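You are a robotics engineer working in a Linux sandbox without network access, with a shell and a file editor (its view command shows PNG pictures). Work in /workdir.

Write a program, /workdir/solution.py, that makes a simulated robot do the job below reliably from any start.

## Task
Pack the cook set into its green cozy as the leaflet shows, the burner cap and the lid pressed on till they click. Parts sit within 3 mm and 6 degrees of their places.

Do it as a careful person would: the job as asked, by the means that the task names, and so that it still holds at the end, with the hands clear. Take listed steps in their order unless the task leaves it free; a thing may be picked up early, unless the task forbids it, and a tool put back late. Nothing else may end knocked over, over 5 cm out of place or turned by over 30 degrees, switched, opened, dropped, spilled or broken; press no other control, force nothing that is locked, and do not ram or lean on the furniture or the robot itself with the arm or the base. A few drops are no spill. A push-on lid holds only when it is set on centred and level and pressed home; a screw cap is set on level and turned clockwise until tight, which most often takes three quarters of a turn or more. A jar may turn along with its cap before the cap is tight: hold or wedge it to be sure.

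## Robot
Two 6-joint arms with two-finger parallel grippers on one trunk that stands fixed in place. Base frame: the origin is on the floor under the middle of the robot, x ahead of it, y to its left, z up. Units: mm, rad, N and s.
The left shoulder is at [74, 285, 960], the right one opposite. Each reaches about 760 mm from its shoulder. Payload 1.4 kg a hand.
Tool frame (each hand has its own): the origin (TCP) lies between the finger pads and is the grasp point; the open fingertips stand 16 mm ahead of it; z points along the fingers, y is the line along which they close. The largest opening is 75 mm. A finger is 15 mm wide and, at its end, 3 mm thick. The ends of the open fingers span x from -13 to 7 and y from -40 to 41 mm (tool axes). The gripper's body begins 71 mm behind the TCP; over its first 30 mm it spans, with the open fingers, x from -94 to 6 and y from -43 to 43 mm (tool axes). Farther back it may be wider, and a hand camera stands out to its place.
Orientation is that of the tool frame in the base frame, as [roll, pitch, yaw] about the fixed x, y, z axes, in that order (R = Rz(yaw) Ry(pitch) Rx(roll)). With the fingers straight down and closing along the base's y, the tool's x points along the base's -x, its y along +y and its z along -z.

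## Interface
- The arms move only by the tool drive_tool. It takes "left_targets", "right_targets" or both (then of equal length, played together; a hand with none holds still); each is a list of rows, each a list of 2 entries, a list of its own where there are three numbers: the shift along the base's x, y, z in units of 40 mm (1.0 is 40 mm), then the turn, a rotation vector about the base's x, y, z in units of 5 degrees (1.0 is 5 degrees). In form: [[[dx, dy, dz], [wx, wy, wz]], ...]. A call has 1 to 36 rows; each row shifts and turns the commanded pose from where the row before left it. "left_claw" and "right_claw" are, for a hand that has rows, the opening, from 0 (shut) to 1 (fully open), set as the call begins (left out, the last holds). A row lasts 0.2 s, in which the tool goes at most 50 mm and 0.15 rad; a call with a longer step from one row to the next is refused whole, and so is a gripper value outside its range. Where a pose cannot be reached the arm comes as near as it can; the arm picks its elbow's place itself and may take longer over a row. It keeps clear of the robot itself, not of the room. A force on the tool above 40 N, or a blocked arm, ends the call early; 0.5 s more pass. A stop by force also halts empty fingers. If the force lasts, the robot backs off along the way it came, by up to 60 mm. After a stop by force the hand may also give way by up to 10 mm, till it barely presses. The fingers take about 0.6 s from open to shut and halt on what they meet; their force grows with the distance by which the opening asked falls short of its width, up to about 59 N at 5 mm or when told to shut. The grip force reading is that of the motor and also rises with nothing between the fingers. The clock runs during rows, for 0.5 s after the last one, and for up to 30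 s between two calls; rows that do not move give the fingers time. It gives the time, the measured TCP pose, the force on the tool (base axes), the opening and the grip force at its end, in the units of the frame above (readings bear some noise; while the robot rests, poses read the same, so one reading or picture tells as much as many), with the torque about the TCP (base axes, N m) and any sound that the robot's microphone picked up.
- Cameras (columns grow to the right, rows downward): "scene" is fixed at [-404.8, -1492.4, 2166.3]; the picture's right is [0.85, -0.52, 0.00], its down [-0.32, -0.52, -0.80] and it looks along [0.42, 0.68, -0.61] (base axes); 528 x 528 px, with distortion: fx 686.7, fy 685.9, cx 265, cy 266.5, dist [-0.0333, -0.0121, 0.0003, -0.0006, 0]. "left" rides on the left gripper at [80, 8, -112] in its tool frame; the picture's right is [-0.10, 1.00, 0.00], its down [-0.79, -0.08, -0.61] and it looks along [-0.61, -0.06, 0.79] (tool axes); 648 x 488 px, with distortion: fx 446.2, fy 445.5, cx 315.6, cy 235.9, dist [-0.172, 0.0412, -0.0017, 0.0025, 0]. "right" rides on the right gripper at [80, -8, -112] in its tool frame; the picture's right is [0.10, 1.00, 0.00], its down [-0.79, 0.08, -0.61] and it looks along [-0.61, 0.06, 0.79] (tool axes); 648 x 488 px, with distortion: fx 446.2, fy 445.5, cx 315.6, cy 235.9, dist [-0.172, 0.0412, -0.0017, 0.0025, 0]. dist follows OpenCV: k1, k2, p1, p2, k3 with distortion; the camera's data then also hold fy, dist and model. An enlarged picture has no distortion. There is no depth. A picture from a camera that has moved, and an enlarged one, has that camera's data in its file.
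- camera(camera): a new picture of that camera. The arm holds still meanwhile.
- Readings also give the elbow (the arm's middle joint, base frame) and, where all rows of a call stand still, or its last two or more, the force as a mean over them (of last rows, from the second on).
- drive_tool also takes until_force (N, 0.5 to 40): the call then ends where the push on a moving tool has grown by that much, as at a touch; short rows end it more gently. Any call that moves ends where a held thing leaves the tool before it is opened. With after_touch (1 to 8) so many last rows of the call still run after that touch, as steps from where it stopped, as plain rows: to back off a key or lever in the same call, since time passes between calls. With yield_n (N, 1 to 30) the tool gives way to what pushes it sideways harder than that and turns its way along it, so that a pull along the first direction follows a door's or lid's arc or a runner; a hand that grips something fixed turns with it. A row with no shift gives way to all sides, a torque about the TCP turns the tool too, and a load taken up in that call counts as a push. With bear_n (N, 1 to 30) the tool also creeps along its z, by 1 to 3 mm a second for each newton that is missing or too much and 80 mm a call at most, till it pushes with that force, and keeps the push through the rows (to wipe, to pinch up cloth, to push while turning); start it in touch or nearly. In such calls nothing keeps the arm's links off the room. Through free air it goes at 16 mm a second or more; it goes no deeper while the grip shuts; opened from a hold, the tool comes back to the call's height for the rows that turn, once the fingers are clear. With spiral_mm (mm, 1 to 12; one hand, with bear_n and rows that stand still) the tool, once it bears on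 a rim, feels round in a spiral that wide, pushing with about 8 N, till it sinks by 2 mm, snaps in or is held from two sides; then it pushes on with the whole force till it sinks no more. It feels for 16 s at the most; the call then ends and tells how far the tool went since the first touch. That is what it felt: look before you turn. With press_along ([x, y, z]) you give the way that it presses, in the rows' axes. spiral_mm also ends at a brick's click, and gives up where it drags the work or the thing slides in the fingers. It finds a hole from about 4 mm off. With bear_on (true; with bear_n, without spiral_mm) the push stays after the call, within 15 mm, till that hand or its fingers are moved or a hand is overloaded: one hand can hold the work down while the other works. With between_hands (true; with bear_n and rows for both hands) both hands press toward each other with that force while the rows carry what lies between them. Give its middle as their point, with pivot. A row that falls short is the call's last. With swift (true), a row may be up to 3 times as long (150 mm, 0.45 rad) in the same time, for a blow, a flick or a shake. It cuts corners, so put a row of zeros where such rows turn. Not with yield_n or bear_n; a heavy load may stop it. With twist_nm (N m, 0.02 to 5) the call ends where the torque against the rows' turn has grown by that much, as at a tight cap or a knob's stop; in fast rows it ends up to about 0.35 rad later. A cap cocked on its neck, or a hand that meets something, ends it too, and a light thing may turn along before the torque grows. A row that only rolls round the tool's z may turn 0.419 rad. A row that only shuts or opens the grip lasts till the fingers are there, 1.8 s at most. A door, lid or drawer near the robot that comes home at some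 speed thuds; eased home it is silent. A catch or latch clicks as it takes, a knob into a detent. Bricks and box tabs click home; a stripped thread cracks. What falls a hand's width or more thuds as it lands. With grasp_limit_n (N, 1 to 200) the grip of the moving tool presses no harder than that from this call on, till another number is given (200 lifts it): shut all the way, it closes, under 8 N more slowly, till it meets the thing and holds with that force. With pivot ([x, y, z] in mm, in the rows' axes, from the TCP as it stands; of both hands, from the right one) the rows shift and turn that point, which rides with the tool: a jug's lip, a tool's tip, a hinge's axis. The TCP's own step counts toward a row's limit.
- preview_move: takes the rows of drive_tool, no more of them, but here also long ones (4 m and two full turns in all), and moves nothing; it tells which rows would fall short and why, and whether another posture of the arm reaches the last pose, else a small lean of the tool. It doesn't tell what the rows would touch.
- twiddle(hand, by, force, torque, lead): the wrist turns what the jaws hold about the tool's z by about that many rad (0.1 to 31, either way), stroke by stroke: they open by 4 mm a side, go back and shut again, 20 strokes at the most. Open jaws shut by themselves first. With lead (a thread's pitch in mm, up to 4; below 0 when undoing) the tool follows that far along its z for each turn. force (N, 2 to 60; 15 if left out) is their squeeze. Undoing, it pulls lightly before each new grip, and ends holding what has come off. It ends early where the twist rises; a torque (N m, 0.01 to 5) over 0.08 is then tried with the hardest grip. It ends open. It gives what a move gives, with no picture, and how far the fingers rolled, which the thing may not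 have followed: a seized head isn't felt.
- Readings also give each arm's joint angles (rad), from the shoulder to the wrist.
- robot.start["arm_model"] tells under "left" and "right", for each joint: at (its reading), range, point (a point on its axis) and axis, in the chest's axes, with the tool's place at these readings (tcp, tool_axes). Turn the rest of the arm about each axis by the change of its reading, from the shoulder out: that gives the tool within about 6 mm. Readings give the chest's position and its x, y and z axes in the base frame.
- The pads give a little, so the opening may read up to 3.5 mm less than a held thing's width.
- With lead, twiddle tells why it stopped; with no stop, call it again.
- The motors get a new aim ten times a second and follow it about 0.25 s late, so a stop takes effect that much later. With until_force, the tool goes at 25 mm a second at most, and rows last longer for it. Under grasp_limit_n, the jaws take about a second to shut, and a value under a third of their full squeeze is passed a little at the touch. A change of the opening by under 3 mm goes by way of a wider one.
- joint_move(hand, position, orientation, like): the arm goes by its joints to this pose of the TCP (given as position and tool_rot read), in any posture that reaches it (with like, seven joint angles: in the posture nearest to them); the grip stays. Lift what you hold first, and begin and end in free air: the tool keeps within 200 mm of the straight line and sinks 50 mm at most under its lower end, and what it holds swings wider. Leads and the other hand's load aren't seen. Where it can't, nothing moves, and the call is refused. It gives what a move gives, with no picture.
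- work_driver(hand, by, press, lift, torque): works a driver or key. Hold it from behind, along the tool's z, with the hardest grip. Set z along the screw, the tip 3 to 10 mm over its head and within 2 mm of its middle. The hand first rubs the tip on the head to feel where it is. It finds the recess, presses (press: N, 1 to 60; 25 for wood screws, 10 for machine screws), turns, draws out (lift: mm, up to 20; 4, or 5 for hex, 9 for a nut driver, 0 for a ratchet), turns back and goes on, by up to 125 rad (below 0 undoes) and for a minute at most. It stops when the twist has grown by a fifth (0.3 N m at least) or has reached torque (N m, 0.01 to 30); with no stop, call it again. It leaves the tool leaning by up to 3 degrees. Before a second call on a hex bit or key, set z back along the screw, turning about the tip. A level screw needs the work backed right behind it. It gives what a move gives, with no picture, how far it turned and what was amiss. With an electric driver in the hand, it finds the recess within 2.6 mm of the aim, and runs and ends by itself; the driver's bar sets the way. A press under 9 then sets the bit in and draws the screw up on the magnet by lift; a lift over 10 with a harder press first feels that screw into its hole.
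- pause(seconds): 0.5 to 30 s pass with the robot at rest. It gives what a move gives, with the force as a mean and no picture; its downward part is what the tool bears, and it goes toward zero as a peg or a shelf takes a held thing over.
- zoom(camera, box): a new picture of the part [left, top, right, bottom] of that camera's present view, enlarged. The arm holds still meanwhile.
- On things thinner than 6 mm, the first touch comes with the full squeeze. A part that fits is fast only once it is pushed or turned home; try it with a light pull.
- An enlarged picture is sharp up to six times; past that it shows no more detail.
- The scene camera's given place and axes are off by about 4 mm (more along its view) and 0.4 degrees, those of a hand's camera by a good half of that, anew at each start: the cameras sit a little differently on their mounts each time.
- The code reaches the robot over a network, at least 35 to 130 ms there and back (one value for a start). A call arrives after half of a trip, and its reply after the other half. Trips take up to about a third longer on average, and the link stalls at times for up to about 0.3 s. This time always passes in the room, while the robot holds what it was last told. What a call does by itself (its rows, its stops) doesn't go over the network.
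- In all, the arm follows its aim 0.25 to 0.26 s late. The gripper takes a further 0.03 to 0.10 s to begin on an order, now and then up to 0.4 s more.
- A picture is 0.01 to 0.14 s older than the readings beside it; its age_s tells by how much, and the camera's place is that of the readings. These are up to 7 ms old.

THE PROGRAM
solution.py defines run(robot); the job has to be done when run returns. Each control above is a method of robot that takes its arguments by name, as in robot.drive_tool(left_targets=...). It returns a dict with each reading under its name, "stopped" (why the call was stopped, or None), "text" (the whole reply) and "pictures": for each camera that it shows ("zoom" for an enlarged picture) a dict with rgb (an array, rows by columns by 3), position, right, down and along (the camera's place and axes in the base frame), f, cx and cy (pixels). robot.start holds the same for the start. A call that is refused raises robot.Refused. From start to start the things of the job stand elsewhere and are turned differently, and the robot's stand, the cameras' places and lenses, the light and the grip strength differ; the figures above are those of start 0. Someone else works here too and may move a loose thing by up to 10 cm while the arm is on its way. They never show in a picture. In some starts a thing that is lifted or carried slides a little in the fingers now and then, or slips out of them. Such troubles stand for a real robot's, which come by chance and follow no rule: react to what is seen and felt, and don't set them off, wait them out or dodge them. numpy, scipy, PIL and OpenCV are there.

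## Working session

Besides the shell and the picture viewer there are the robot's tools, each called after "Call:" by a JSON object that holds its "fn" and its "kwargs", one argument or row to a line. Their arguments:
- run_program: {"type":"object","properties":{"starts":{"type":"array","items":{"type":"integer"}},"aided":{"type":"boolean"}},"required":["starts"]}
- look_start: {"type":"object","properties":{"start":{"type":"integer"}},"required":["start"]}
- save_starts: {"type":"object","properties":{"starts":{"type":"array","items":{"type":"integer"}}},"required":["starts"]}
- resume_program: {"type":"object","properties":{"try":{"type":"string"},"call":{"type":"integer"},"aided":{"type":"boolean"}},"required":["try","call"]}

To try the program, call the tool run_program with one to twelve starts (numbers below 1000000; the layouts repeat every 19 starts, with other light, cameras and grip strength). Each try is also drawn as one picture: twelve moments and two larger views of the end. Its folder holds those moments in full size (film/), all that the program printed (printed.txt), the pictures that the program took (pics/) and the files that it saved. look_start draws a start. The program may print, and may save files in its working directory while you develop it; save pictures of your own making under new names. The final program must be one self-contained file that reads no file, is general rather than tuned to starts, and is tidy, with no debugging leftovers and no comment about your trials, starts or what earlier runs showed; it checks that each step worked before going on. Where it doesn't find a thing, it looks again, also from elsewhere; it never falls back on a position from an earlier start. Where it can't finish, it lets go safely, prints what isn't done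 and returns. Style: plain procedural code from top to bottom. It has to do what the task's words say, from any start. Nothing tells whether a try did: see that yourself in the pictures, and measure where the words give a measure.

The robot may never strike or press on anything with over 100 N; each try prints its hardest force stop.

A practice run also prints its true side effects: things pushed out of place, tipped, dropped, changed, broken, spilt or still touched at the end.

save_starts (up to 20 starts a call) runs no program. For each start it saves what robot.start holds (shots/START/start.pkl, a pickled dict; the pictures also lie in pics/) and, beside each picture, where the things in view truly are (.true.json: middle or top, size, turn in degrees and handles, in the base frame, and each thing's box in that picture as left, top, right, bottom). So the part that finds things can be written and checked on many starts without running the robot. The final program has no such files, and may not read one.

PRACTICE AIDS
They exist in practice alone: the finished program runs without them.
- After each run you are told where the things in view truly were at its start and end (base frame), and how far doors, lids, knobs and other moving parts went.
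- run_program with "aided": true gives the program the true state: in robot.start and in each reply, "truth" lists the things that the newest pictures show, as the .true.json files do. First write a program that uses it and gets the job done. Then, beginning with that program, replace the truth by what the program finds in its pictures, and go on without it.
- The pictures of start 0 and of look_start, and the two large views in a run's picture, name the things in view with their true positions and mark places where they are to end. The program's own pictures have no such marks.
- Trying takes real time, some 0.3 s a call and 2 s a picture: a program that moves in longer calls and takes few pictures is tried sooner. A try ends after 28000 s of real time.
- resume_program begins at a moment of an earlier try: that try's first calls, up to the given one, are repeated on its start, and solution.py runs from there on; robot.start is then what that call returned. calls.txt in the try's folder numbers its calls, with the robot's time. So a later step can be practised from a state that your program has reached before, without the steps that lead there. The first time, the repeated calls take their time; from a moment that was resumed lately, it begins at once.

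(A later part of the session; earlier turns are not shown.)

```bash
cd /workdir && cat src/a_core.py src/b_plan.py
```

```text
"""Packs the cook set into its cozy.

Every part is a body of revolution. The hand cameras find each part's pose by fitting its edges;
a planner picks the arm and the grip, with a change of grip on the board where one is needed; the
part is then steered over its seat by sight, lowered, let go and checked in a new picture.

Lengths are in mm. A pose is a 4 x 4 matrix; a part's frame has its origin in the middle of its foot.
"""
import cv2
import numpy as np
from scipy.optimize import least_squares
from scipy.spatial.transform import Rotation

# ---------------------------------------------------------------- the cook set

ORDER = ['pot', 'caddy', 'burner', 'cap', 'match case', 'measure', 'flask', 'lid']
SMALL = ['burner', 'cap', 'match case', 'measure', 'flask']

# Wells of the caddy: x, y and the radius of the part that goes in.
WELLS = {'burner': (-36, 0, 22), 'flask': (18, 38, 16), 'measure': (44, -4, 13), 'match case': (10, -42, 11)}

# Outlines: x and y of an upright axis, and the (radius, height) profile turned about it.
SHAPE = {
    'cozy': [(0, 0, [(76, 1.4), (77, 2.7), (77, 34.1), (75.5, 36), (73, 36), (73, 2.8), (0, 2.8)])],
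    'pot': [(0, 0, [(66.3, 1.6), (68.7, 3.4), (68.7, 64.6), (70, 66.2), (67.4, 66), (67.4, 2.6), (65.9, 1.6), (0, 1.6)])],
    'caddy': [(0, 0, [(65.5, 0.6), (65.5, 2.3), (7, 2.4), (7, 51), (6.4, 52), (0, 52)])]
    + [(x, y, [(r + 3.5, 2.4), (r + 3.5, 15.3), (r + 2, 15.3), (r + 0.75, 12.8), (r + 0.75, 2.4)])
       for x, y, r in WELLS.values()],
    'burner': [(0, 0, [(0, 0.2), (21, 0.2), (22, 1.5), (22, 30), (19.6, 30), (19.6, 36.1), (18.5, 38), (13, 38), (13, 6), (0, 6)])],
    'cap': [(0, 0, [(0, 0), (22.5, 0), (22.5, 11.9), (21.2, 13.5), (0, 13.5)])],
    'match case': [(0, 0, [(0, 0), (10, 0), (11, 0.9), (11, 40.7), (11, 50.1), (10.4, 51), (0, 51)])],
    'measure': [(0, 0, [(0, 0.1), (12, 0.1), (13, 1.1), (13, 42), (12, 42), (12, 1.9), (0, 1.9)])],
    'flask': [(0, 0, [(0, 0.2), (14.5, 0.2), (16, 1.8), (16, 33.9), (10.4, 39.7), (10.4, 50), (9.7, 51), (0, 51)])],
    'lid': [(0, 0, [(67, 0), (67, 6.8), (71.5, 6.8), (71.5, 7.7), (10.7, 7.7), (10.7, 23.7), (9.7, 25), (0, 25)])],
}
RADIUS = {name: max(r for r, _ in shape[0][2]) for name, shape in SHAPE.items()}
HEIGHT = {name: max(z for _, z in shape[0][2]) for name, shape in SHAPE.items()}

# Colours of a part, each with the heights between which it lies. The first one gives the part away.
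PAINT = {
    'cozy': [('green', 0, 36)], 'pot': [('grey', 0, 66)], 'caddy': [('orange', 0, 52)],
    'burner': [('gold', 0, 38)], 'cap': [('dark', 0, 13.5)], 'measure': [('blue', 30, 42), ('cool', 0, 30)],
    'match case': [('gold', 0, 40), ('grey', 41, 51)], 'flask': [('red', 40, 51), ('pale', 0, 39)],
    'lid': [('brown', 8, 25), ('grey', 0, 8)],
}

# The room that a part takes up, as rings: inner radius, outer radius, height.
RINGS = {
    'cozy': [(73, 77, 36)], 'pot': [(67.4, 70, 66)], 'caddy': [(0, 65.5, 15), (0, 7, 52)],
    'burner': [(0, 22, 38)], 'cap': [(0, 22.5, 13.5)], 'match case': [(0, 11, 51)],
    'measure': [(0, 13, 42)], 'flask': [(0, 16, 37), (0, 10.4, 51)], 'lid': [(0, 71.5, 8), (0, 10.7, 25)],
}

# Ways to hold a part: width between the pads, height on the part, distance from its axis, cost.
GRIPS = {
    'pot': [(1.5, 50, 68, 0), (1.5, 50, -68, 0), (1.5, 60, 68, 1.5), (1.5, 60, -68, 1.5)],
    'caddy': [(14, 36, 0, 0), (14, 43, 0, 0.3)],
    'burner': [(44, 20, 0, 0), (44, 25, 0, 0.4)],
    'cap': [(45, 7.5, 0, 0), (45, 9.5, 0, 0.6)],
    'match case': [(22, 32, 0, 0), (22, 42, 0, 0.2)],
    'measure': [(26, 28, 0, 0), (26, 35, 0, 0.3)],
    'flask': [(32, 25, 0, 0), (21, 47, 0, 0.8)],
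    'lid': [(21.4, 17, 0, 0)],
}

# Seats: what the part goes into, its place there, and how far it is lowered once it has entered.
SEAT = {'pot': ('cozy', (0, 0, 5), 31), 'caddy': ('pot', (0, 0, 3), 63),
        'cap': ('burner', (0, 0, 30), 8), 'lid': ('pot', (0, 0, 59.2), 7)}
SEAT.update({name: ('caddy', (x, y, 4), 11.3) for name, (x, y, _) in WELLS.items()})

BOARD = np.array([300.0, 760.0, 9.0])
WORK_AREA = 560.0  # the arms stay within this of the board's middle, to the left and right
SURVEY = [(360, 40), (580, 60), (620, 340), (360, 350)]  # spots that each hand looks at: ahead, and to its side
SEARCH = [(x, y) for x in (280, 450, 620) for y in (0, 160, 320, 460)]
LEAFLET = np.array([135.0, 420.0, 265.0])  # its face: run, width and rise

# ---------------------------------------------------------------- the robot

SIDE = {'right': 1, 'left': -1}
UPPER_ARM, FOREARM, WRIST, BEND = 264.0, 252.24, 74.0, 0.2402
TOOL = np.array([44.0, 0.0, 166.4])
JOINT_MIN = np.array([-2.583, -1.536, BEND + 0.2, -1.536, 0.035, -2.059])
JOINT_MAX = np.array([3.019, 2.059, 3.054, 1.536, 3.107, 2.059])
FULL_OPENING = 75.0
PINCH = np.array([0.5, 0.0, 12.0])  # the point between the pads that is brought onto a part
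UP = np.array([0.0, 0.0, 1.0])
STIFFNESS = np.array([75, 78, 75, 11.5, 12, 12])  # N m per rad
TREMBLE = np.array([6, 15, -15, 12, -10, 10]) / 1000  # just enough to free each joint from its friction
REGRASP_COST = 5.0
SURE = 0.42  # the likeness above which a close look counts as showing the part

# What is known: the parts' poses, the board and the leaflet, and each arm's state.
world = {}
arms = {}


# ---------------------------------------------------------------- geometry

def unit(v):
    return v / (np.linalg.norm(v, axis=-1, keepdims=True) + 1e-12)


def shift(p):
    p = np.asarray(p, float)
    T = np.broadcast_to(np.eye(4), p.shape[:-1] + (4, 4)).copy()
    T[..., :3, 3] = p
    return T


def turn(vector):
    vector = np.asarray(vector, float)
    T = shift(0 * vector)
    T[..., :3, :3] = Rotation.from_rotvec(vector.reshape(-1, 3)).as_matrix().reshape(vector.shape[:-1] + (3, 3))
    return T


def about(axis, angle):
    return turn(np.multiply.outer(angle, np.eye(3)['xyz'.index(axis)]))


def inverse(T):
    return np.linalg.inv(T)


def apply(T, points):
    points = np.asarray(points, float)
    offset = T[..., None, :3, 3] if points.ndim > 1 else T[..., :3, 3]
    return points @ np.swapaxes(T[..., :3, :3], -1, -2) + offset


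def turn_between(A, B):
    """The rotation vector, in the base frame, that takes pose A to pose B."""
    return Rotation.from_matrix(B[:3, :3] @ A[:3, :3].T).as_rotvec()


def tilt(T):
    return np.degrees(np.arccos(np.clip(T[2, 2], -1, 1)))


def heading(T):
    return np.arctan2(T[1, 0] - T[0, 1], T[0, 0] + T[1, 1])


def level(T):
    return shift(T[:3, 3]) @ about('z', heading(T))


def raised(T, height):
    return shift(UP * height) @ T


def middle(name, T):
    return apply(T, UP * HEIGHT[name] / 2)


# ---------------------------------------------------------------- kinematics

def link_frames(hand, q):
    """The frames of the six links and of the tool, for joint angles of shape (..., 6)."""
    s = SIDE[hand]
    steps = [shift([60, -300 * s, 960]) @ about('z', s * q[..., 0]),
             shift([20, 0, 0]) @ about('y', q[..., 1]),
             shift(UP * UPPER_ARM) @ about('y', q[..., 2] - BEND),
             shift(UP * FOREARM) @ about('y', q[..., 3] + BEND),
             shift(UP * WRIST) @ about('x', s * (q[..., 4] - np.pi / 2)),
             about('z', s * q[..., 5]),
             shift(TOOL)]
    frames = [steps[0]]
    for step in steps[1:]:
        frames.append(frames[-1] @ step)
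    return frames


def forward(hand, q):
    return link_frames(hand, q)[-1]


def joints_for(hand, T):
    """Joint angles for tool poses; for a pose out of reach the elbow is as straight as it goes."""
    s = SIDE[hand]
    wrist = apply(T, -TOOL) - [60, -300 * s, 960]
    swing = np.arctan2(wrist[..., 1], wrist[..., 0])
    R = about('z', -swing) @ T
    pitch = np.arctan2(R[..., 0, 2], R[..., 2, 2]) % (2 * np.pi)
    x = np.hypot(wrist[..., 0], wrist[..., 1]) - 20 - WRIST * np.sin(pitch)
    z = wrist[..., 2] - WRIST * np.cos(pitch)
    elbow = np.arccos(np.clip((x * x + z * z - UPPER_ARM ** 2 - FOREARM ** 2) / (2 * UPPER_ARM * FOREARM), -1, 0.978))
    shoulder = np.arctan2(x, z) - np.arctan2(FOREARM * np.sin(elbow), UPPER_ARM + FOREARM * np.cos(elbow))
    return np.stack([s * swing, shoulder, elbow + BEND, pitch - shoulder - elbow - BEND,
                     np.pi / 2 - s * np.arcsin(np.clip(R[..., 1, 2], -1, 1)),
                     s * np.arctan2(R[..., 1, 0], R[..., 1, 1])], -1)


def joint_torques(hand, q, point, force):
    """Torques (N m) that a force on a point of the tool puts on the joints."""
    frames = link_frames(hand, q)
    at, s = apply(frames[-1], point), SIDE[hand]
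    axes = [(2, s), (1, 1), (1, 1), (1, 1), (0, s), (2, s)]
    return np.stack([sign * (F[..., :3, k] * np.cross(at - F[..., :3, 3], force)).sum(-1) / 1000
                     for F, (k, sign) in zip(frames, axes)], -1)


def joint_error(hand, q, calibration=None):
    """By how much the true joint angles differ from the readings: offsets, and sag under the hand's weight."""
    c = arms[hand]['calibration'] if calibration is None else calibration
    return c[:6] + c[6:12] * joint_torques(hand, q, [-40, 0, -110], -10 * UP)


def true_pose(hand, q, calibration=None):
    return forward(hand, q + joint_error(hand, q, calibration))


def readings_for(hand, T):
    q = joints_for(hand, T)
    return q - joint_error(hand, q - joint_error(hand, q))


def finger_sections(width, side):
    """Cross sections of a finger from its tip to its root, four corners each, in the tool frame."""
    sections = [(16, 6, -5, 3.2), (-12, 6, -32, 8.4), (-35, 6, -60, 18), (-43, 6, -95, 22), (-62, 6, -95, 24)]
    return np.array([[(x, side * (width / 2 + y), z) for x, y in ((front, 0), (back, 0), (back, thick), (front, thick))]
                     for z, front, back, thick in sections], float)


def box_points(low, high, step):
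    axes = [np.linspace(a, b, int(np.ceil((b - a) / step)) + 1) for a, b in zip(low, high)]
    grid = np.stack(np.meshgrid(*axes), -1).reshape(-1, 3)
    return grid[((grid == low) | (grid == high)).sum(1) >= 1]


def hand_points(width):
    """Points on the fingers, the gripper's body, the wrist and the camera, in the tool frame."""
    points = [box_points((-94, -44, -101), (8, 44, -62), 26), box_points((-110, -66, -215), (22, 66, -150), 66),
              box_points((74, -19, -133), (97, 19, -107), 23), np.linspace((10, 0, -105), (70, 0, -110), 4)]
    for side in (1, -1):
        sections = finger_sections(width, side)
        for near, far, count in zip(sections, sections[1:], (10, 6, 3, 2)):
            corners = np.linspace(near, far, count, endpoint=False)
            points += [corners.reshape(-1, 3), corners[::2, 2:].mean(1)]
    return np.vstack(points)


PARKING = {hand: shift([290, y, 1000]) @ about('y', np.pi - 0.15) for hand, y in (('left', 350), ('right', -400))}


# ---------------------------------------------------------------- planning

def ring_distance(name, points):
    r, z, distance = np.hypot(points[..., 0], points[..., 1]), points[..., 2], np.inf
    for inner, outer, height in RINGS[name]:
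        across = np.maximum(inner - r, r - outer) if inner else r - outer
        along = np.maximum(-z, z - height)
        distance = np.minimum(distance, np.hypot(np.maximum(across, 0), np.maximum(along, 0))
                              + np.minimum(np.maximum(across, along), 0))
    return distance


def off_board(points):
    """How far points lie outside the board's outline (below zero: inside)."""
    local = apply(inverse(world['board']), points)
    return np.maximum(np.abs(local[..., 0]) - BOARD[0] / 2, np.abs(local[..., 1]) - BOARD[1] / 2)


def ground(points):
    """Height of the board or the table under points."""
    return world['top'] - BOARD[2] * (off_board(points) > 0)


def clearance(points, skip=()):
    """Least distance from each set of points, shape (..., n, 3), to the table and what stands on it."""
    flat = points.reshape(-1, 3)
    above = flat[:, 2] - world['top']
    distance = np.minimum(above + BOARD[2], np.maximum(above, off_board(flat))) * 2.5
    distance = np.minimum(distance, WORK_AREA - np.abs(flat[:, 1] - world['board'][1, 3]))
    if 'leaflet' in world:
        x, y, z = apply(inverse(world['leaflet']), flat).T
        face = (LEAFLET[0] * z - LEAFLET[2] * x) / np.hypot(LEAFLET[0], LEAFLET[2])
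        distance = np.minimum(distance, np.maximum(face, np.abs(y) - LEAFLET[1] / 2))
    low = np.flatnonzero(above < 130)
    x, y = flat[low, 0], flat[low, 1]
    for name, T in world['parts'].items():
        if name not in skip:
            centre, reach = middle(name, T), RADIUS[name] + 50
            near = low[(np.abs(x - centre[0]) < reach) & (np.abs(y - centre[1]) < reach)]
            distance[near] = np.minimum(distance[near], ring_distance(name, apply(inverse(T), flat[near])))
    return distance.reshape(points.shape[:-1]).min(-1)


def joint_margin(hand, poses):
    q = joints_for(hand, poses) - arms[hand]['calibration'][:6]
    return np.minimum(q - JOINT_MIN, JOINT_MAX - q).min(-1)


def rate_poses(hand, poses, width, lift, least, ample, skip=()):
    """Cost of tool poses: it grows near joint limits and obstacles, and is infinite where they don't do."""
    flat = poses.reshape(-1, 4, 4)
    cost = np.full(len(flat), np.inf)
    parked = PARKING['left' if hand == 'right' else 'right'][:3, 3]
    apart = np.linalg.norm((apply(flat, -TOOL) - parked)[:, :2], axis=1) > 190
    index = np.flatnonzero((flat[:, 2, 2] < -0.63) & apart)
    margin = np.minimum(joint_margin(hand, flat[index]), joint_margin(hand, raised(flat[index], lift)))
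    index, margin = index[margin > 0.07], margin[margin > 0.07]
    points = hand_points(width)
    for start in range(0, len(index), 300):
        chunk = slice(start, start + 300)
        room = clearance(apply(flat[index[chunk]], points), skip)
        tight = 4 * np.clip((ample - room) / (ample - least), 0, 1) ** 2 + 0.3 * np.clip(1 - room / (3 * ample), 0, 1)
        strained = 3 * np.clip((0.3 - margin[chunk]) / 0.23, 0, 1) ** 2 + 0.5 * np.clip(1 - margin[chunk], 0, 1)
        cost[index[chunk]] = np.where(room > least, tight + strained, np.inf)
    return cost.reshape(poses.shape[:-2])


def pick_opening(width):
    return min(width + 18, FULL_OPENING)


def release_opening(width):
    return width + 6


def grasp_table(name):
    """Tool poses in the part's frame by grip, lean and heading, and each one's own cost."""
    leans = np.radians(np.arange(-180, 180, 5) if name in SMALL else np.arange(-20, 60, 5))
    headings = about('z', np.radians(np.arange(0, 360, 10)))
    poses, costs = [], []
    for width, height, offset, cost in GRIPS[name]:
        leaning = shift([0, offset, height]) @ about('y', np.pi - leans) @ shift(-PINCH)
        room = ring_distance(name, apply(leaning, hand_points(width + 4))).min(-1)
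        awkward = np.minimum(np.abs(leans - np.radians(5)), 1.5) ** 2
        poses.append(headings @ leaning[:, None])
        costs.append(np.where((room > 1.5) | (offset != 0), cost + 1.5 * awkward, np.inf))
    return np.array(poses), np.array(costs)[:, :, None]


def rate_place(name, T, table, seated=False):
    """Cost of holding the part at pose T, by hand, grip, lean and heading."""
    cost = np.empty((len(SIDE),) + table.shape[:3], np.float32)
    for h, hand in enumerate(SIDE):
        for g, (width, *_) in enumerate(GRIPS[name]):
            if seated:
                cost[h, g] = rate_poses(hand, T @ table[g], release_opening(width), 80, 1.5, 7, [name])
            else:
                cost[h, g] = rate_poses(hand, T @ table[g], pick_opening(width), 45, 2.5, 12, [name])
    return cost


def free_spots(name):
    """Places on the board where the part can be set down for a change of grip."""
    reach = max(RADIUS[name], HEIGHT[name] / 2)
    grid = np.stack(np.meshgrid(np.arange(-120, 121, 15), np.arange(-345, 346, 15), [0]), -1).reshape(-1, 3)
    points = apply(world['board'], grid)
    points[:, 2] = world['top']
    room = 2 * (-off_board(points) - reach)
    for other, T in world['parts'].items():
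        if other != name:
            gap = np.linalg.norm((points - middle(other, T))[:, :2], axis=1)
            room = np.minimum(room, gap - reach - max(RADIUS[other], HEIGHT[other] / 2))
    spots = []
    for i in np.argsort(-room):
        if room[i] > 10 and all(np.linalg.norm(points[i] - spot) > 55 for spot in spots):
            spots.append(points[i])
    return spots


def plan_carry(name, goal):
    """The next carry of the part toward its seat: hand, grip, tool pose in the part's frame, where the part
    is to go and whether that is the seat. None if there is no way."""
    table, own = grasp_table(name)
    start = world['parts'][name]
    turns_freely = name != 'caddy'

    def by_grasp(cost):
        return cost.min(-1, keepdims=True) if turns_freely else cost

    pick = rate_place(name, start, table) + own
    places, costs = [goal], [rate_place(name, goal, table, seated=True)]
    onward = [0.0]
    if (by_grasp(pick) + by_grasp(costs[0])).min() > REGRASP_COST:
        spots = free_spots(name)
        for spot in spots:
            cost = rate_place(name, shift(spot), table)
            for k in [0] if turns_freely else range(0, 36, 2):
                places.append(shift(spot) @ about('z', np.radians(10 * k)))
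                costs.append(np.roll(cost, -k, -1))
        if tilt(start) > 45 and name in SMALL:
            lying = shift(UP * RADIUS[name]) @ about('y', np.pi / 2) @ shift(-UP * HEIGHT[name] / 2)
            for spot in spots[:6]:
                for angle in np.radians(np.arange(0, 360, 45)):
                    places.append(shift(spot) @ about('z', angle) @ lying)
                    costs.append(rate_place(name, places[-1], table) + 0.5)
        reduced = np.array([by_grasp(cost) for cost in costs])
        onward = np.r_[0, np.full(len(places) - 1, np.inf)]
        for _ in range(3):
            to_go = (reduced + onward[:, None, None, None, None]).min(0)
            onward[1:] = REGRASP_COST + (reduced[1:] + own + to_go).min((1, 2, 3, 4))
    totals = [by_grasp(pick) + by_grasp(cost) + rest for cost, rest in zip(costs, onward)]
    best = int(np.argmin([total.min() for total in totals]))
    if np.isinf(totals[best].min()):
        return None
    h, g, lean, k = np.unravel_index(totals[best].argmin(), totals[best].shape)
    k_pick, k_put = (pick[h, g, lean].argmin(), costs[best][h, g, lean].argmin()) if turns_freely else (k, k)
    return {'hand': list(SIDE)[h], 'width': GRIPS[name][g][0], 'grasp': table[g, lean, k_pick],
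            'place': places[best] @ about('z', np.radians(10 * (k_put - k_pick))), 'seat': best == 0,
            'info': 'g%d lean %d cost %.1f (pick %.1f put %.1f)' % (g, (lean * 5 - (180 if name in SMALL else 20)), totals[best].min(), pick[h, g, lean, k_pick], costs[best][h, g, lean, k_put]),  #dev
            }


def seat_pose(name):
    parent, place, _ = SEAT[name]
    T = world['parts'][parent]
    if name == 'caddy':
        T = shift(T[:3, 3]) @ about('z', heading(world['board']) - np.pi / 2)
    return level(T) @ shift(place)
```

```bash
cd /workdir && cat src/c_move.py src/d_see.py src/e_fit.py
```

```text
# ---------------------------------------------------------------- moving

def take_readings(reply):
    for hand, arm in arms.items():
        arm['read'] = shift(reply[hand + '_position'])
        arm['read'][:3, :3] = Rotation.from_euler('xyz', reply[hand + '_tool_rot']).as_matrix()
        arm['width'] = reply[hand + '_width']


def tool_pose(hand):
    return true_pose(hand, joints_for(hand, arms[hand]['read']))


def as_read(hand, T):
    """The pose that the readings show when the tool truly is at T."""
    return forward(hand, readings_for(hand, T))


def drive(robot, hand, poses, opening=None, **options):
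    """Commands poses, as the readings count them, one to a row."""
    arm = arms[hand]
    if opening is not None:
        options[hand + '_claw'] = float(np.clip(opening / FULL_OPENING, 0, 1))
    for start in range(0, len(poses), 36):
        rows = []
        for T in poses[start:start + 36]:
            step, spin = T[:3, 3] - arm['command'][:3, 3], turn_between(arm['command'], T)
            rows.append([(step / 40).tolist(), (np.degrees(spin) / 5).tolist()])
            arm['command'] = T
        reply = robot.drive_tool(**{hand + '_targets': rows}, **options)
        take_readings(reply)
        note_reply(hand, reply)  #dev
        if reply['stopped'] or 'out of reach' in reply['text']:
            arm['command'] = arm['read']
            break
    return reply


def line(A, B, step=30.0):
    """Rows from pose A to pose B."""
    move, spin = B[:3, 3] - A[:3, 3], turn_between(A, B)
    count = int(np.ceil(max(np.linalg.norm(move) / step, np.linalg.norm(spin) * 300 / step, 1)))
    return [shift(A[:3, 3] + s * move) @ turn(s * spin) @ shift(-A[:3, 3]) @ A for s in np.arange(1, count + 1) / count]


def paced(poses):
    """Rows picked from a dense path so that the tool starts and stops gently."""
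    lengths = [max(np.linalg.norm(B[:3, 3] - A[:3, 3]), 320 * np.linalg.norm(turn_between(A, B)))
               for A, B in zip(poses, poses[1:])]
    along, rows, last = np.r_[0, np.cumsum(lengths)], [], 0.0
    for T, s in zip(poses[1:-1], along[1:-1]):
        if s - last > min(34, 8 + 0.7 * last, 4 + 0.8 * (along[-1] - s)):
            rows.append(T)
            last = s
    return rows + [poses[-1]]


def load_points(hand):
    """Points on the part that the hand holds, in the tool frame."""
    if not arms[hand]['holds']:
        return np.zeros((0, 3))
    name, held = arms[hand]['holds']
    angles = np.linspace(0, 2 * np.pi, 24, endpoint=False)
    return apply(held, [(outer * np.cos(a), outer * np.sin(a), z)
                        for _, outer, height in RINGS[name] for z in (0, height) for a in angles])


def route(hand, goal, width):
    """A dense path of joint angles to the goal: up as far as is needed, across by the joints, and down."""
    start = true_pose(hand, joints_for(hand, arms[hand]['command']))
    points = np.vstack([hand_points(width)[::2], load_points(hand)])
    best = None
    for height in world['top'] + np.array([0, 70, 100, 130, 160, 190, 220]):
        upright = [readings_for(hand, np.array([T] + line(T, raised(T, max(height - T[2, 3], 0)), 5))) for T in (start, goal)]
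        legs = [leg.clip(JOINT_MIN + 0.01, JOINT_MAX - 0.01) for leg in upright]
        count = int(np.abs(legs[0][-1] - legs[1][-1]).dot([800, 500, 400, 320, 320, 320]) / 6) + 2
        across = np.linspace(legs[0][-1], legs[1][-1], count)
        path = np.vstack([legs[0], across, legs[1][::-1]])
        swept = apply(true_pose(hand, across[::2]), points)
        room = min(clearance(swept).min(), swept[..., 2].min() - world['top'] - 50)
        if best is None or room > best[0] + 1:
            best = room, path
        if room > 18:
            break
    note('route', hand, 'room %.0f' % best[0]) if best[0] < 12 else None  #dev
    return best[1]


def travel(robot, hand, goal, opening=None):
    """Takes the tool to a pose, clear of everything. Tells whether it got there."""
    arm = arms[hand]
    for other in SIDE:
        if other != hand and not arms[other]['parked'] and goal is not PARKING[hand]:
            park(robot, other)
    arm['parked'] = False
    start = arm['command']
    path = forward(hand, route(hand, goal, max(arm['width'], opening or 0)))
    reply = drive(robot, hand, paced(path) + [path[-1]], opening)
    if reply['stopped']:
        passed = np.linalg.norm((path - arm['read'])[:, :3, 3], axis=1).argmin()
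        drive(robot, hand, line(arm['command'], path[passed]) + paced([*path[passed::-1], start]))
    return not reply['stopped'] and np.linalg.norm((arm['read'] - path[-1])[:3, 3]) < 25


def park(robot, hand):
    travel(robot, hand, PARKING[hand])
    arms[hand]['parked'] = True


def aim_for(hand, goal, push=0.0):
    """The pose to command for the tool to come to rest at the goal, or to push straight down there (N)."""
    q = readings_for(hand, goal)
    return forward(hand, q + arms[hand]['droop'] + joint_torques(hand, q, PINCH, -push * UP) / STIFFNESS)


def glide(robot, hand, goal, step, push=0.0):
    """Goes straight to a pose close by. A slight tremble, which dies away there, keeps the joints from sticking."""
    aim = aim_for(hand, goal, push)
    rows = joints_for(hand, np.array(line(arms[hand]['command'], aim, step) + [aim] * 8))
    swing = np.r_[np.full(len(rows) - 8, 0.9), np.linspace(0.9, 0.3, 7), 0] * (-1) ** np.arange(len(rows))
    return drive(robot, hand, list(forward(hand, rows + np.outer(swing, TREMBLE))))


def settle(robot, hand, goal):
    """Glides to a pose in free air, and learns by how much the joints droop there."""
    arm = arms[hand]
    for _ in range(3):
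        glide(robot, hand, goal, 6)
        miss = (as_read(hand, goal) - arm['read'])[:3, 3]
        close = np.linalg.norm(miss * [1, 1, 0.6]) < 2.2
        error = readings_for(hand, goal) - joints_for(hand, arm['read'])
        arm['droop'] = np.clip(arm['droop'] + (0.4 if close else 0.8) * error, -0.05, 0.05)
        if close:
            break
    note('  settle', _, miss, 'droop', arm['droop'] * 1000)  #dev


def set_fingers(robot, hand, opening, **options):
    return drive(robot, hand, [arms[hand]['command']] * 5, opening, **options)


# ---------------------------------------------------------------- pictures

def project(pic, points):
    """Pixels of points given in the camera's frame."""
    depth = np.maximum(points[..., 2], 1)
    x, y = (points[..., 0] / depth).clip(-1.3, 1.3), (points[..., 1] / depth).clip(-1.3, 1.3)
    k1, k2, p1, p2, _ = pic['dist']
    r2 = x * x + y * y
    radial = 1 + k1 * r2 + k2 * r2 * r2
    return np.stack([pic['cx'] + pic['f'] * (x * radial + 2 * p1 * x * y + p2 * (r2 + 2 * x * x)),
                     pic['cy'] + pic['fy'] * (y * radial + p1 * (r2 + 2 * y * y) + 2 * p2 * x * y)], -1)


def camera_pose(pic):
    return true_pose(pic['hand'], pic['joints']) @ arms[pic['hand']]['camera']


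def on_plane(pic, pixels, height):
    """Where the rays through pixels meet a level plane."""
    matrix = np.array([[pic['f'], 0, pic['cx']], [0, pic['fy'], pic['cy']], [0, 0, 1]])
    xy = cv2.undistortPointsIter(np.array(pixels, float).reshape(-1, 1, 2), matrix, pic['dist'], None, None, (3, 10, 1e-3))
    C = camera_pose(pic)
    rays = np.c_[xy[:, 0], np.ones(len(xy))] @ C[:3, :3].T
    return C[:3, 3] + rays * ((height - C[2, 3]) / np.minimum(rays[:, 2], -0.01))[:, None]


def sample(image, pixels):
    """The image's values at pixels; zero outside it."""
    u, v = np.round(pixels[..., 0]).astype(int), np.round(pixels[..., 1]).astype(int)
    rows, columns = image.shape
    return image[v.clip(0, rows - 1), u.clip(0, columns - 1)] * ((u > 1) & (u < columns - 2) & (v > 1) & (v < rows - 2))


def hand_mask(pic, margin):
    """The pixels that the camera's own hand covers."""
    mask = np.zeros(pic['rgb'].shape[:2], np.uint8)
    pieces = [box_points((-94, -44, -101), (8, 44, -62), 200)]
    for side in (1, -1):
        sections = finger_sections(pic['width'], side)
        pieces += [np.vstack(pair) for pair in zip(sections, sections[1:])]
    for piece in pieces:
        corners = (piece[:, None] + margin * np.r_[np.eye(3), -np.eye(3)]).reshape(-1, 3)
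        seen = apply(inverse(arms[pic['hand']]['camera']), corners)
        hull = cv2.convexHull((seen[:, :2] / np.maximum(seen[:, 2:], 5)).astype(np.float32))[:, 0]
        outline = np.linspace(hull, np.roll(hull, -1, 0), 8, axis=1).reshape(-1, 2)
        cv2.fillPoly(mask, [np.round(project(pic, np.c_[outline, np.ones(len(outline))])).astype(np.int32)], 1)
    return mask > 0


def given_pose(picture):
    T = shift(picture['position'])
    T[:3, :3] = Rotation.from_matrix(np.c_[picture['right'], picture['down'], picture['along']]).as_matrix()
    return T


def photo(robot, hand, centre=None, radius=0):
    """A new picture of a hand's camera: the whole view, or the part round a ball, enlarged."""
    arm = arms[hand]
    if centre is None:
        reply = robot.camera(camera=hand)
    else:
        seen = apply(inverse(tool_pose(hand) @ arm['camera']), centre)
        size = np.array(arm['lens']['rgb'].shape[1::-1], float)
        half = size / 2 * np.clip(2 * arm['lens']['f'] * radius / max(seen[2], 50) / size[1], 0.2, 0.98)
        pixel = np.clip(project(arm['lens'], seen), half, size - half)
        reply = robot.zoom(camera=hand, box=[int(v) for v in np.r_[pixel - half, pixel + half]])
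    picture = reply['pictures'][hand if centre is None else 'zoom']
    arm['read'] = given_pose(picture) @ inverse(arm['mount'])
    pic = {'rgb': np.asarray(picture['rgb'], np.uint8), 'f': picture['f'], 'fy': picture.get('fy', picture['f']),
           'cx': picture['cx'], 'cy': picture['cy'], 'dist': np.array(picture.get('dist', np.zeros(5)), float),
           'hand': hand, 'joints': joints_for(hand, arm['read']), 'width': arm['width']}
    note_photo(pic, reply)  #dev
    return pic


def view_pose(hand, target, distance, slant=25, facing=None):
    """A tool pose from which the camera sees the target above the fingers, about so far off and so many
    degrees from the vertical; with facing, looking in that direction of the compass. Also its cost."""
    distances, leans, headings = np.meshgrid(distance * np.array([0.85, 1, 1.2, 1.5]),
                                             np.radians(np.arange(-30, 41, 10)), np.radians(np.arange(0, 360, 15)))
    attitude = about('z', headings) @ about('y', np.pi - leans)
    camera = attitude @ arms[hand]['camera']
    ray = camera[..., :3, :3] @ unit(np.array([0, -0.21, 1]))
    poses = shift(target - ray * distances[..., None] - camera[..., :3, 3]) @ attitude
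    cost = rate_poses(hand, poses, FULL_OPENING, 0, 25, 45) + 6 * np.abs(np.log(distances / distance))
    cost += ((np.degrees(np.arccos(-ray[..., 2])) - slant) / 12) ** 2 + np.maximum(230 - poses[..., 0, 3], 0) / 10
    if facing is None:
        cost += 0.5 * np.abs(joints_for(hand, poses)[..., 5])
    else:
        cost += 5 * (1 - np.cos(headings - facing))
    best = np.unravel_index(cost.argmin(), cost.shape)
    return poses[best], cost[best]


def look_at(robot, hands, target, distance, slant=25, facing=None):
    """Points the camera of the best placed of these hands at the target. Gives that hand, or None."""
    views = {hand: view_pose(hand, np.asarray(target, float), distance, slant, facing) for hand in hands}
    hand = min(hands, key=lambda h: views[h][1] + 1.5 * arms[h]['parked'])
    if np.isinf(views[hand][1]):
        return None
    travel(robot, hand, views[hand][0], FULL_OPENING)
    drive(robot, hand, [arms[hand]['command']])
    return hand


# ---------------------------------------------------------------- fitting a shape to a picture

def tones(pic):
    """Adds to a picture a sharp and a blurred copy, its colour classes and the pixels free of the hand."""
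    if 'free' not in pic:
        lifted = pic['rgb'].astype(np.float32) + 20
        pic['sharp'], pic['blurred'] = cv2.GaussianBlur(lifted, (0, 0), 0.8), cv2.GaussianBlur(lifted, (0, 0), 2.2)
        pic['free'] = ~hand_mask(pic, arms[pic['hand']]['mask margin'])
        a, b, light = chroma(pic, arms[pic['hand']]['cast'])
        grey = (np.abs(a - 0.02) < 0.16) & (b > -0.2) & (b < 0.22)
        red = (a > 0.4) & (b < 0.1 + 0.2 * a)
        pic['colour'] = {
            'green': (a < -0.15) & (b > 0.15), 'blue': (a < -0.08) & (a + b < -0.35) & (b < -0.15),
            'cool': (a < 0.08) & (b < 0.1),
            'orange': (a > 0.38 + 0.25 * b) & (b > 0.1 + 0.2 * a), 'gold': (b > 0.5) & (a > 0) & (a < 0.38 + 0.25 * b),
            'brown': (a > 0.08 + 0.6 * b) & (a > 0.2) & (a < 0.7) & (b > 0.1), 'red': red, 'grey': grey,
            'pale': red | (np.abs(a - 0.04) < 0.16) & (np.abs(b - 0.05) < 0.25) & (light > np.median(light) - 0.45),
            'dark': (np.abs(a) < 0.3) & (np.abs(b) < 0.45) & (light < np.median(light[pic['free']]) - 0.45),
            'wood': (np.abs(a - 0.19) < 0.12) & (np.abs(b - 0.33) < 0.15)}
    return pic


def chroma(pic, cast):
    """Red over green, green over blue and brightness, as logarithms."""
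    red, green, blue = np.log(cv2.GaussianBlur(pic['rgb'], (0, 0), 0.8).astype(np.float32) + 6).transpose(2, 0, 1)
    return red - green - cast[0], green - blue - cast[1], (red + green + blue) / 3


def hidden(shape, points, eye):
    """Which points the shape hides from the eye; all in the shape's frame."""
    result = np.zeros(len(points), bool)
    dx, dy, dz = unit(eye - points).T + 1e-9
    for cx, cy, profile in shape:
        x, y, z = (points - [cx, cy, 0]).T
        for (r0, z0), (r1, z1) in zip(profile, profile[1:]):
            if abs(z1 - z0) < 0.25:
                t = (z0 - z) / dz
                r = np.hypot(x + t * dx, y + t * dy)
                result |= (t > 0.9) & (r > min(r0, r1)) & (r < max(r0, r1))
                continue
            slope = (r1 - r0) / (z1 - z0)
            r = r0 + slope * (z - z0)
            a, b, c = dx * dx + dy * dy - (slope * dz) ** 2, x * dx + y * dy - r * slope * dz, x * x + y * y - r * r
            square = b * b - a * c
            for t in (-b + np.sqrt(np.abs(square)) * [[1], [-1]]) / (a + 1e-12):
                height = z + t * dz
                result |= (square > 1e-4) & (t > 0.7) & (height > min(z0, z1)) & (height < max(z0, z1))
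    return result


def in_sight(pic, shape, T, points, others):
    """Which points of the shape at T the picture shows: not behind itself, the other shapes or the hand."""
    C, placed = camera_pose(pic), apply(T, points)
    index = np.flatnonzero(sample(tones(pic)['free'], project(pic, apply(inverse(C), placed))))
    for body, pose in [(shape, T), *others]:
        local = inverse(pose)
        index = index[~hidden(body, apply(local, placed[index]), apply(local, C[:3, 3]))]
    return index


def edges(shape, eye, step):
    """Points on the shape's circles and on its outline as the eye sees it, with their tangents."""
    points, tangents = [], []
    for cx, cy, profile in shape:
        for r, z in profile:
            if r > 0:
                a = np.linspace(0, 2 * np.pi, int(max(16, 2 * np.pi * r / step)), endpoint=False)
                points.append(np.c_[cx + r * np.cos(a), cy + r * np.sin(a), 0 * a + z])
                tangents.append(np.c_[-np.sin(a), np.cos(a), 0 * a])
        away, bearing = np.hypot(eye[0] - cx, eye[1] - cy), np.arctan2(eye[1] - cy, eye[0] - cx)
        for (r0, z0), (r1, z1) in zip(profile, profile[1:]):
            cosine = (r0 + (r1 - r0) / (z1 - z0) * (eye[2] - z0)) / away if z1 - z0 > 2 else 1
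            for a in bearing + np.arccos(cosine) * np.array([1, -1]) if abs(cosine) < 1 else []:
                ends = np.array([(cx + r * np.cos(a), cy + r * np.sin(a), z) for r, z in ((r0, z0), (r1, z1))])
                count = int(max(2, (z1 - z0) / step))
                points.append(np.linspace(*ends, 2 * count + 1)[1::2])
                tangents.append(np.tile(unit(ends[1] - ends[0]), (count, 1)))
    return np.vstack(points), np.vstack(tangents)


def scale_at(pic, point):
    """Pixels to the mm."""
    return pic['f'] / np.linalg.norm(camera_pose(pic)[:3, 3] - point)


def visible_edges(pic, shape, T, others):
    """The edge points in sight, their tangents, and their length in mm. Of the black cap only the outline shows."""
    step = max(5 / scale_at(pic, T[:3, 3]), shape[0][2][1][0] / 40, 0.8)
    eye = apply(inverse(T), camera_pose(pic)[:3, 3])
    points, tangents = edges(shape, eye, step)
    index = in_sight(pic, shape, T, points, others)
    if shape is SHAPE['cap']:
        index = index[~hidden(shape, points[index], 2 * points[index] - eye)]
    return points[index], tangents[index], len(index) * step


def match_edges(pic, points, tangents, sigma):
    """For edge points in the camera's frame: their pixels and normals, how far along the normal the
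    picture's edge lies, and how sure that is. Edges count less the more sigmas they lie off."""
    pixels = project(pic, points)
    along = unit(project(pic, points + 0.1 * tangents) - pixels)
    normals = np.c_[-along[:, 1], along[:, 0]]
    image, step = (pic['blurred'], 1.5) if sigma > 4.5 else (pic['sharp'], 0.5)
    count = int((3 * sigma + 2) / step)
    offsets = step * np.arange(-count, count + 1)
    lines = (pixels[:, None] + normals[:, None] * offsets[:, None]).astype(np.float32)
    values = cv2.remap(image, lines[..., 0], lines[..., 1], cv2.INTER_LINEAR, borderMode=cv2.BORDER_REPLICATE)
    slope = values[:, 2:] - values[:, :-2]
    contrast = np.linalg.norm(slope, axis=2)
    before, peak, after = contrast[:, :-2], contrast[:, 1:-1], contrast[:, 2:]
    is_peak = (peak >= before) & (peak > after)
    at = is_peak * (offsets[2:-2] + step / 2 * (before - after) / np.minimum(before - 2 * peak + after, -1e-9))
    strength = np.linalg.norm(slope[:, 1:-1] / values[:, 2:-2], axis=2)
    weight = is_peak * np.minimum(strength, 0.08) ** 2 * np.exp(-0.5 * (at / sigma) ** 2)
    total = weight.sum(1)
    return pixels, normals, (weight * at).sum(1) / (total + 1e-12), total / (total + 0.02 ** 2)


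def fit(pic, shape, guess, spread, sigmas, others=(), axes=np.eye(3)):
    """Moves a shape from the guess till its edges lie on the picture's. Spread tells how far off the guess
    may be along the three axes (mm) and about them (degrees). Sigmas go from coarse to fine."""
    to_camera, T = inverse(camera_pose(pic)), guess
    pivot = UP * max(z for _, z in shape[0][2]) / 2
    frame = np.kron(np.eye(2), axes)
    prior = frame @ np.diag(np.r_[spread[:3], np.radians(spread[3:])] ** -2.0) @ frame.T
    for sigma in sigmas:
        points, tangents, _ = visible_edges(pic, shape, T, others)
        if len(points) < 8:
            break
        for _ in range(3):
            centre, placed = apply(T, pivot), apply(T, points)
            pixels, normals, offsets, weights = match_edges(
                pic, apply(to_camera, placed), tangents @ (to_camera @ T)[:3, :3].T, sigma)
            pull = np.stack([((project(pic, apply(to_camera, placed + 0.01 * axis)) - pixels) * normals).sum(1) * 100
                             for axis in np.eye(3)], 1)
            jacobian = np.c_[pull, np.cross(placed - centre, pull)]
            noise = np.hypot(0.6 * sigma, 0.15 * scale_at(pic, centre))
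            weights = weights * min(1, 120 / (weights.sum() + 1e-9)) / noise ** 2
            strayed = np.r_[centre - apply(guess, pivot), turn_between(guess, T)]
            change = np.linalg.solve(jacobian.T @ (jacobian * weights[:, None]) + prior,
                                     jacobian.T @ (weights * offsets) - prior @ strayed)
            T = shift(centre + change[:3]) @ turn(change[3:]) @ shift(-centre) @ T
    return T


def narrowing(pic, T, off):
    """Sigmas for a guess that may be so many mm off."""
    start = np.clip(off * scale_at(pic, T[:3, 3]), 1.5, 24)
    return list(np.geomspace(start, 1, int(np.log(start) / np.log(1.6)) + 2)) + [1]


def edge_score(pic, shape, T, others=(), sigma=1.0):
    """The share of the shape's visible edges that the picture shows, and their length in mm."""
    points, tangents, length = visible_edges(pic, shape, T, others)
    if len(points) < 8:
        return 0.0, 0.0
    seen = inverse(camera_pose(pic)) @ T
    _, _, offsets, weights = match_edges(pic, apply(seen, points), tangents @ seen[:3, :3].T, sigma)
    return float((weights * np.exp(-0.5 * (offsets / sigma) ** 2)).mean()), length


def surface(name):
    """Points spread over a part's surface."""
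    points, step = [], RADIUS[name] / 7
    for cx, cy, profile in SHAPE[name]:
        for (r0, z0), (r1, z1) in zip(profile, profile[1:]):
            length = np.hypot(r1 - r0, z1 - z0)
            k = np.arange(int(np.pi * (r0 + r1) * length / step ** 2) if length > 2 else 0)
            s, a = 0.1 + 0.8 * (k + 0.5) / max(len(k), 1), 2.4 * k
            points.append(np.c_[cx + (r0 + s * (r1 - r0)) * np.cos(a), cy + (r0 + s * (r1 - r0)) * np.sin(a), z0 + s * (z1 - z0)])
    return np.vstack(points)


def colour_score(pic, name, T, others=()):
    """How well the picture shows the part's colours at T, and not all round it."""
    to_camera, points = inverse(camera_pose(pic)), surface(name)
    points = points[in_sight(pic, SHAPE[name], T, points, others)]
    pixels, shares = project(pic, apply(to_camera @ T, points)), []
    for colour, low, high in PAINT[name]:
        section = (points[:, 2] >= low) & (points[:, 2] <= high)
        if section.sum() > 2:
            shares.append(sample(pic['colour'][colour], pixels[section]).mean())
    if not shares:
        return 0.0
    spilt = 0.0
    if name in SMALL:
        outline = project(pic, apply(to_camera @ T, edges(SHAPE[name], UP * 500 + 1, 3)[0]))
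        hull = cv2.convexHull(outline.astype(np.float32))[:, 0]
        ring = np.linspace(hull, np.roll(hull, -1, 0), 3, endpoint=False).reshape(-1, 2)
        ring += unit(ring - outline.mean(0)) * (2 + 2.5 * scale_at(pic, T[:3, 3]))
        spilt = sample(pic['colour'][PAINT[name][0][0]] & pic['free'], ring).mean()
    return float(np.sqrt(np.mean(shares) * min(shares)) * (1 - spilt))


def mouth_score(pic, T):
    """How well the measure's end that faces the camera agrees with T: its mouth is darker than its rim."""
    seen = inverse(camera_pose(pic)) @ T
    mouth = inverse(seen)[2, 3] > HEIGHT['measure'] / 2
    angles = np.linspace(0, 2 * np.pi, 36)
    rim, inside = (sample(tones(pic)['sharp'][..., 2], project(pic, apply(seen, np.c_[
        r * np.cos(angles), r * np.sin(angles), 0 * angles + mouth * HEIGHT['measure']]))) for r in (12.4, 9.5))
    step = np.median(np.log((rim + 1) / (inside + 1)))
    note('   mouth', mouth, step, 'view %.0f' % np.degrees(np.arccos(abs(unit(inverse(seen)[:3, 3])[2])))) if DEV.get('mouth') else None  #dev
    return 1 - 0.3 * abs(np.clip(step / 0.2, 0, 1) - mouth)


def likeness(pic, name, T, others=()):
    """From 0 to 1: how surely the picture shows the part at T."""
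    score, length = edge_score(pic, SHAPE[name], T, others)
    score *= colour_score(pic, name, T, others) * min(1, length / (5 * RADIUS[name]))
    return score * mouth_score(pic, T) if name == 'measure' else score
```

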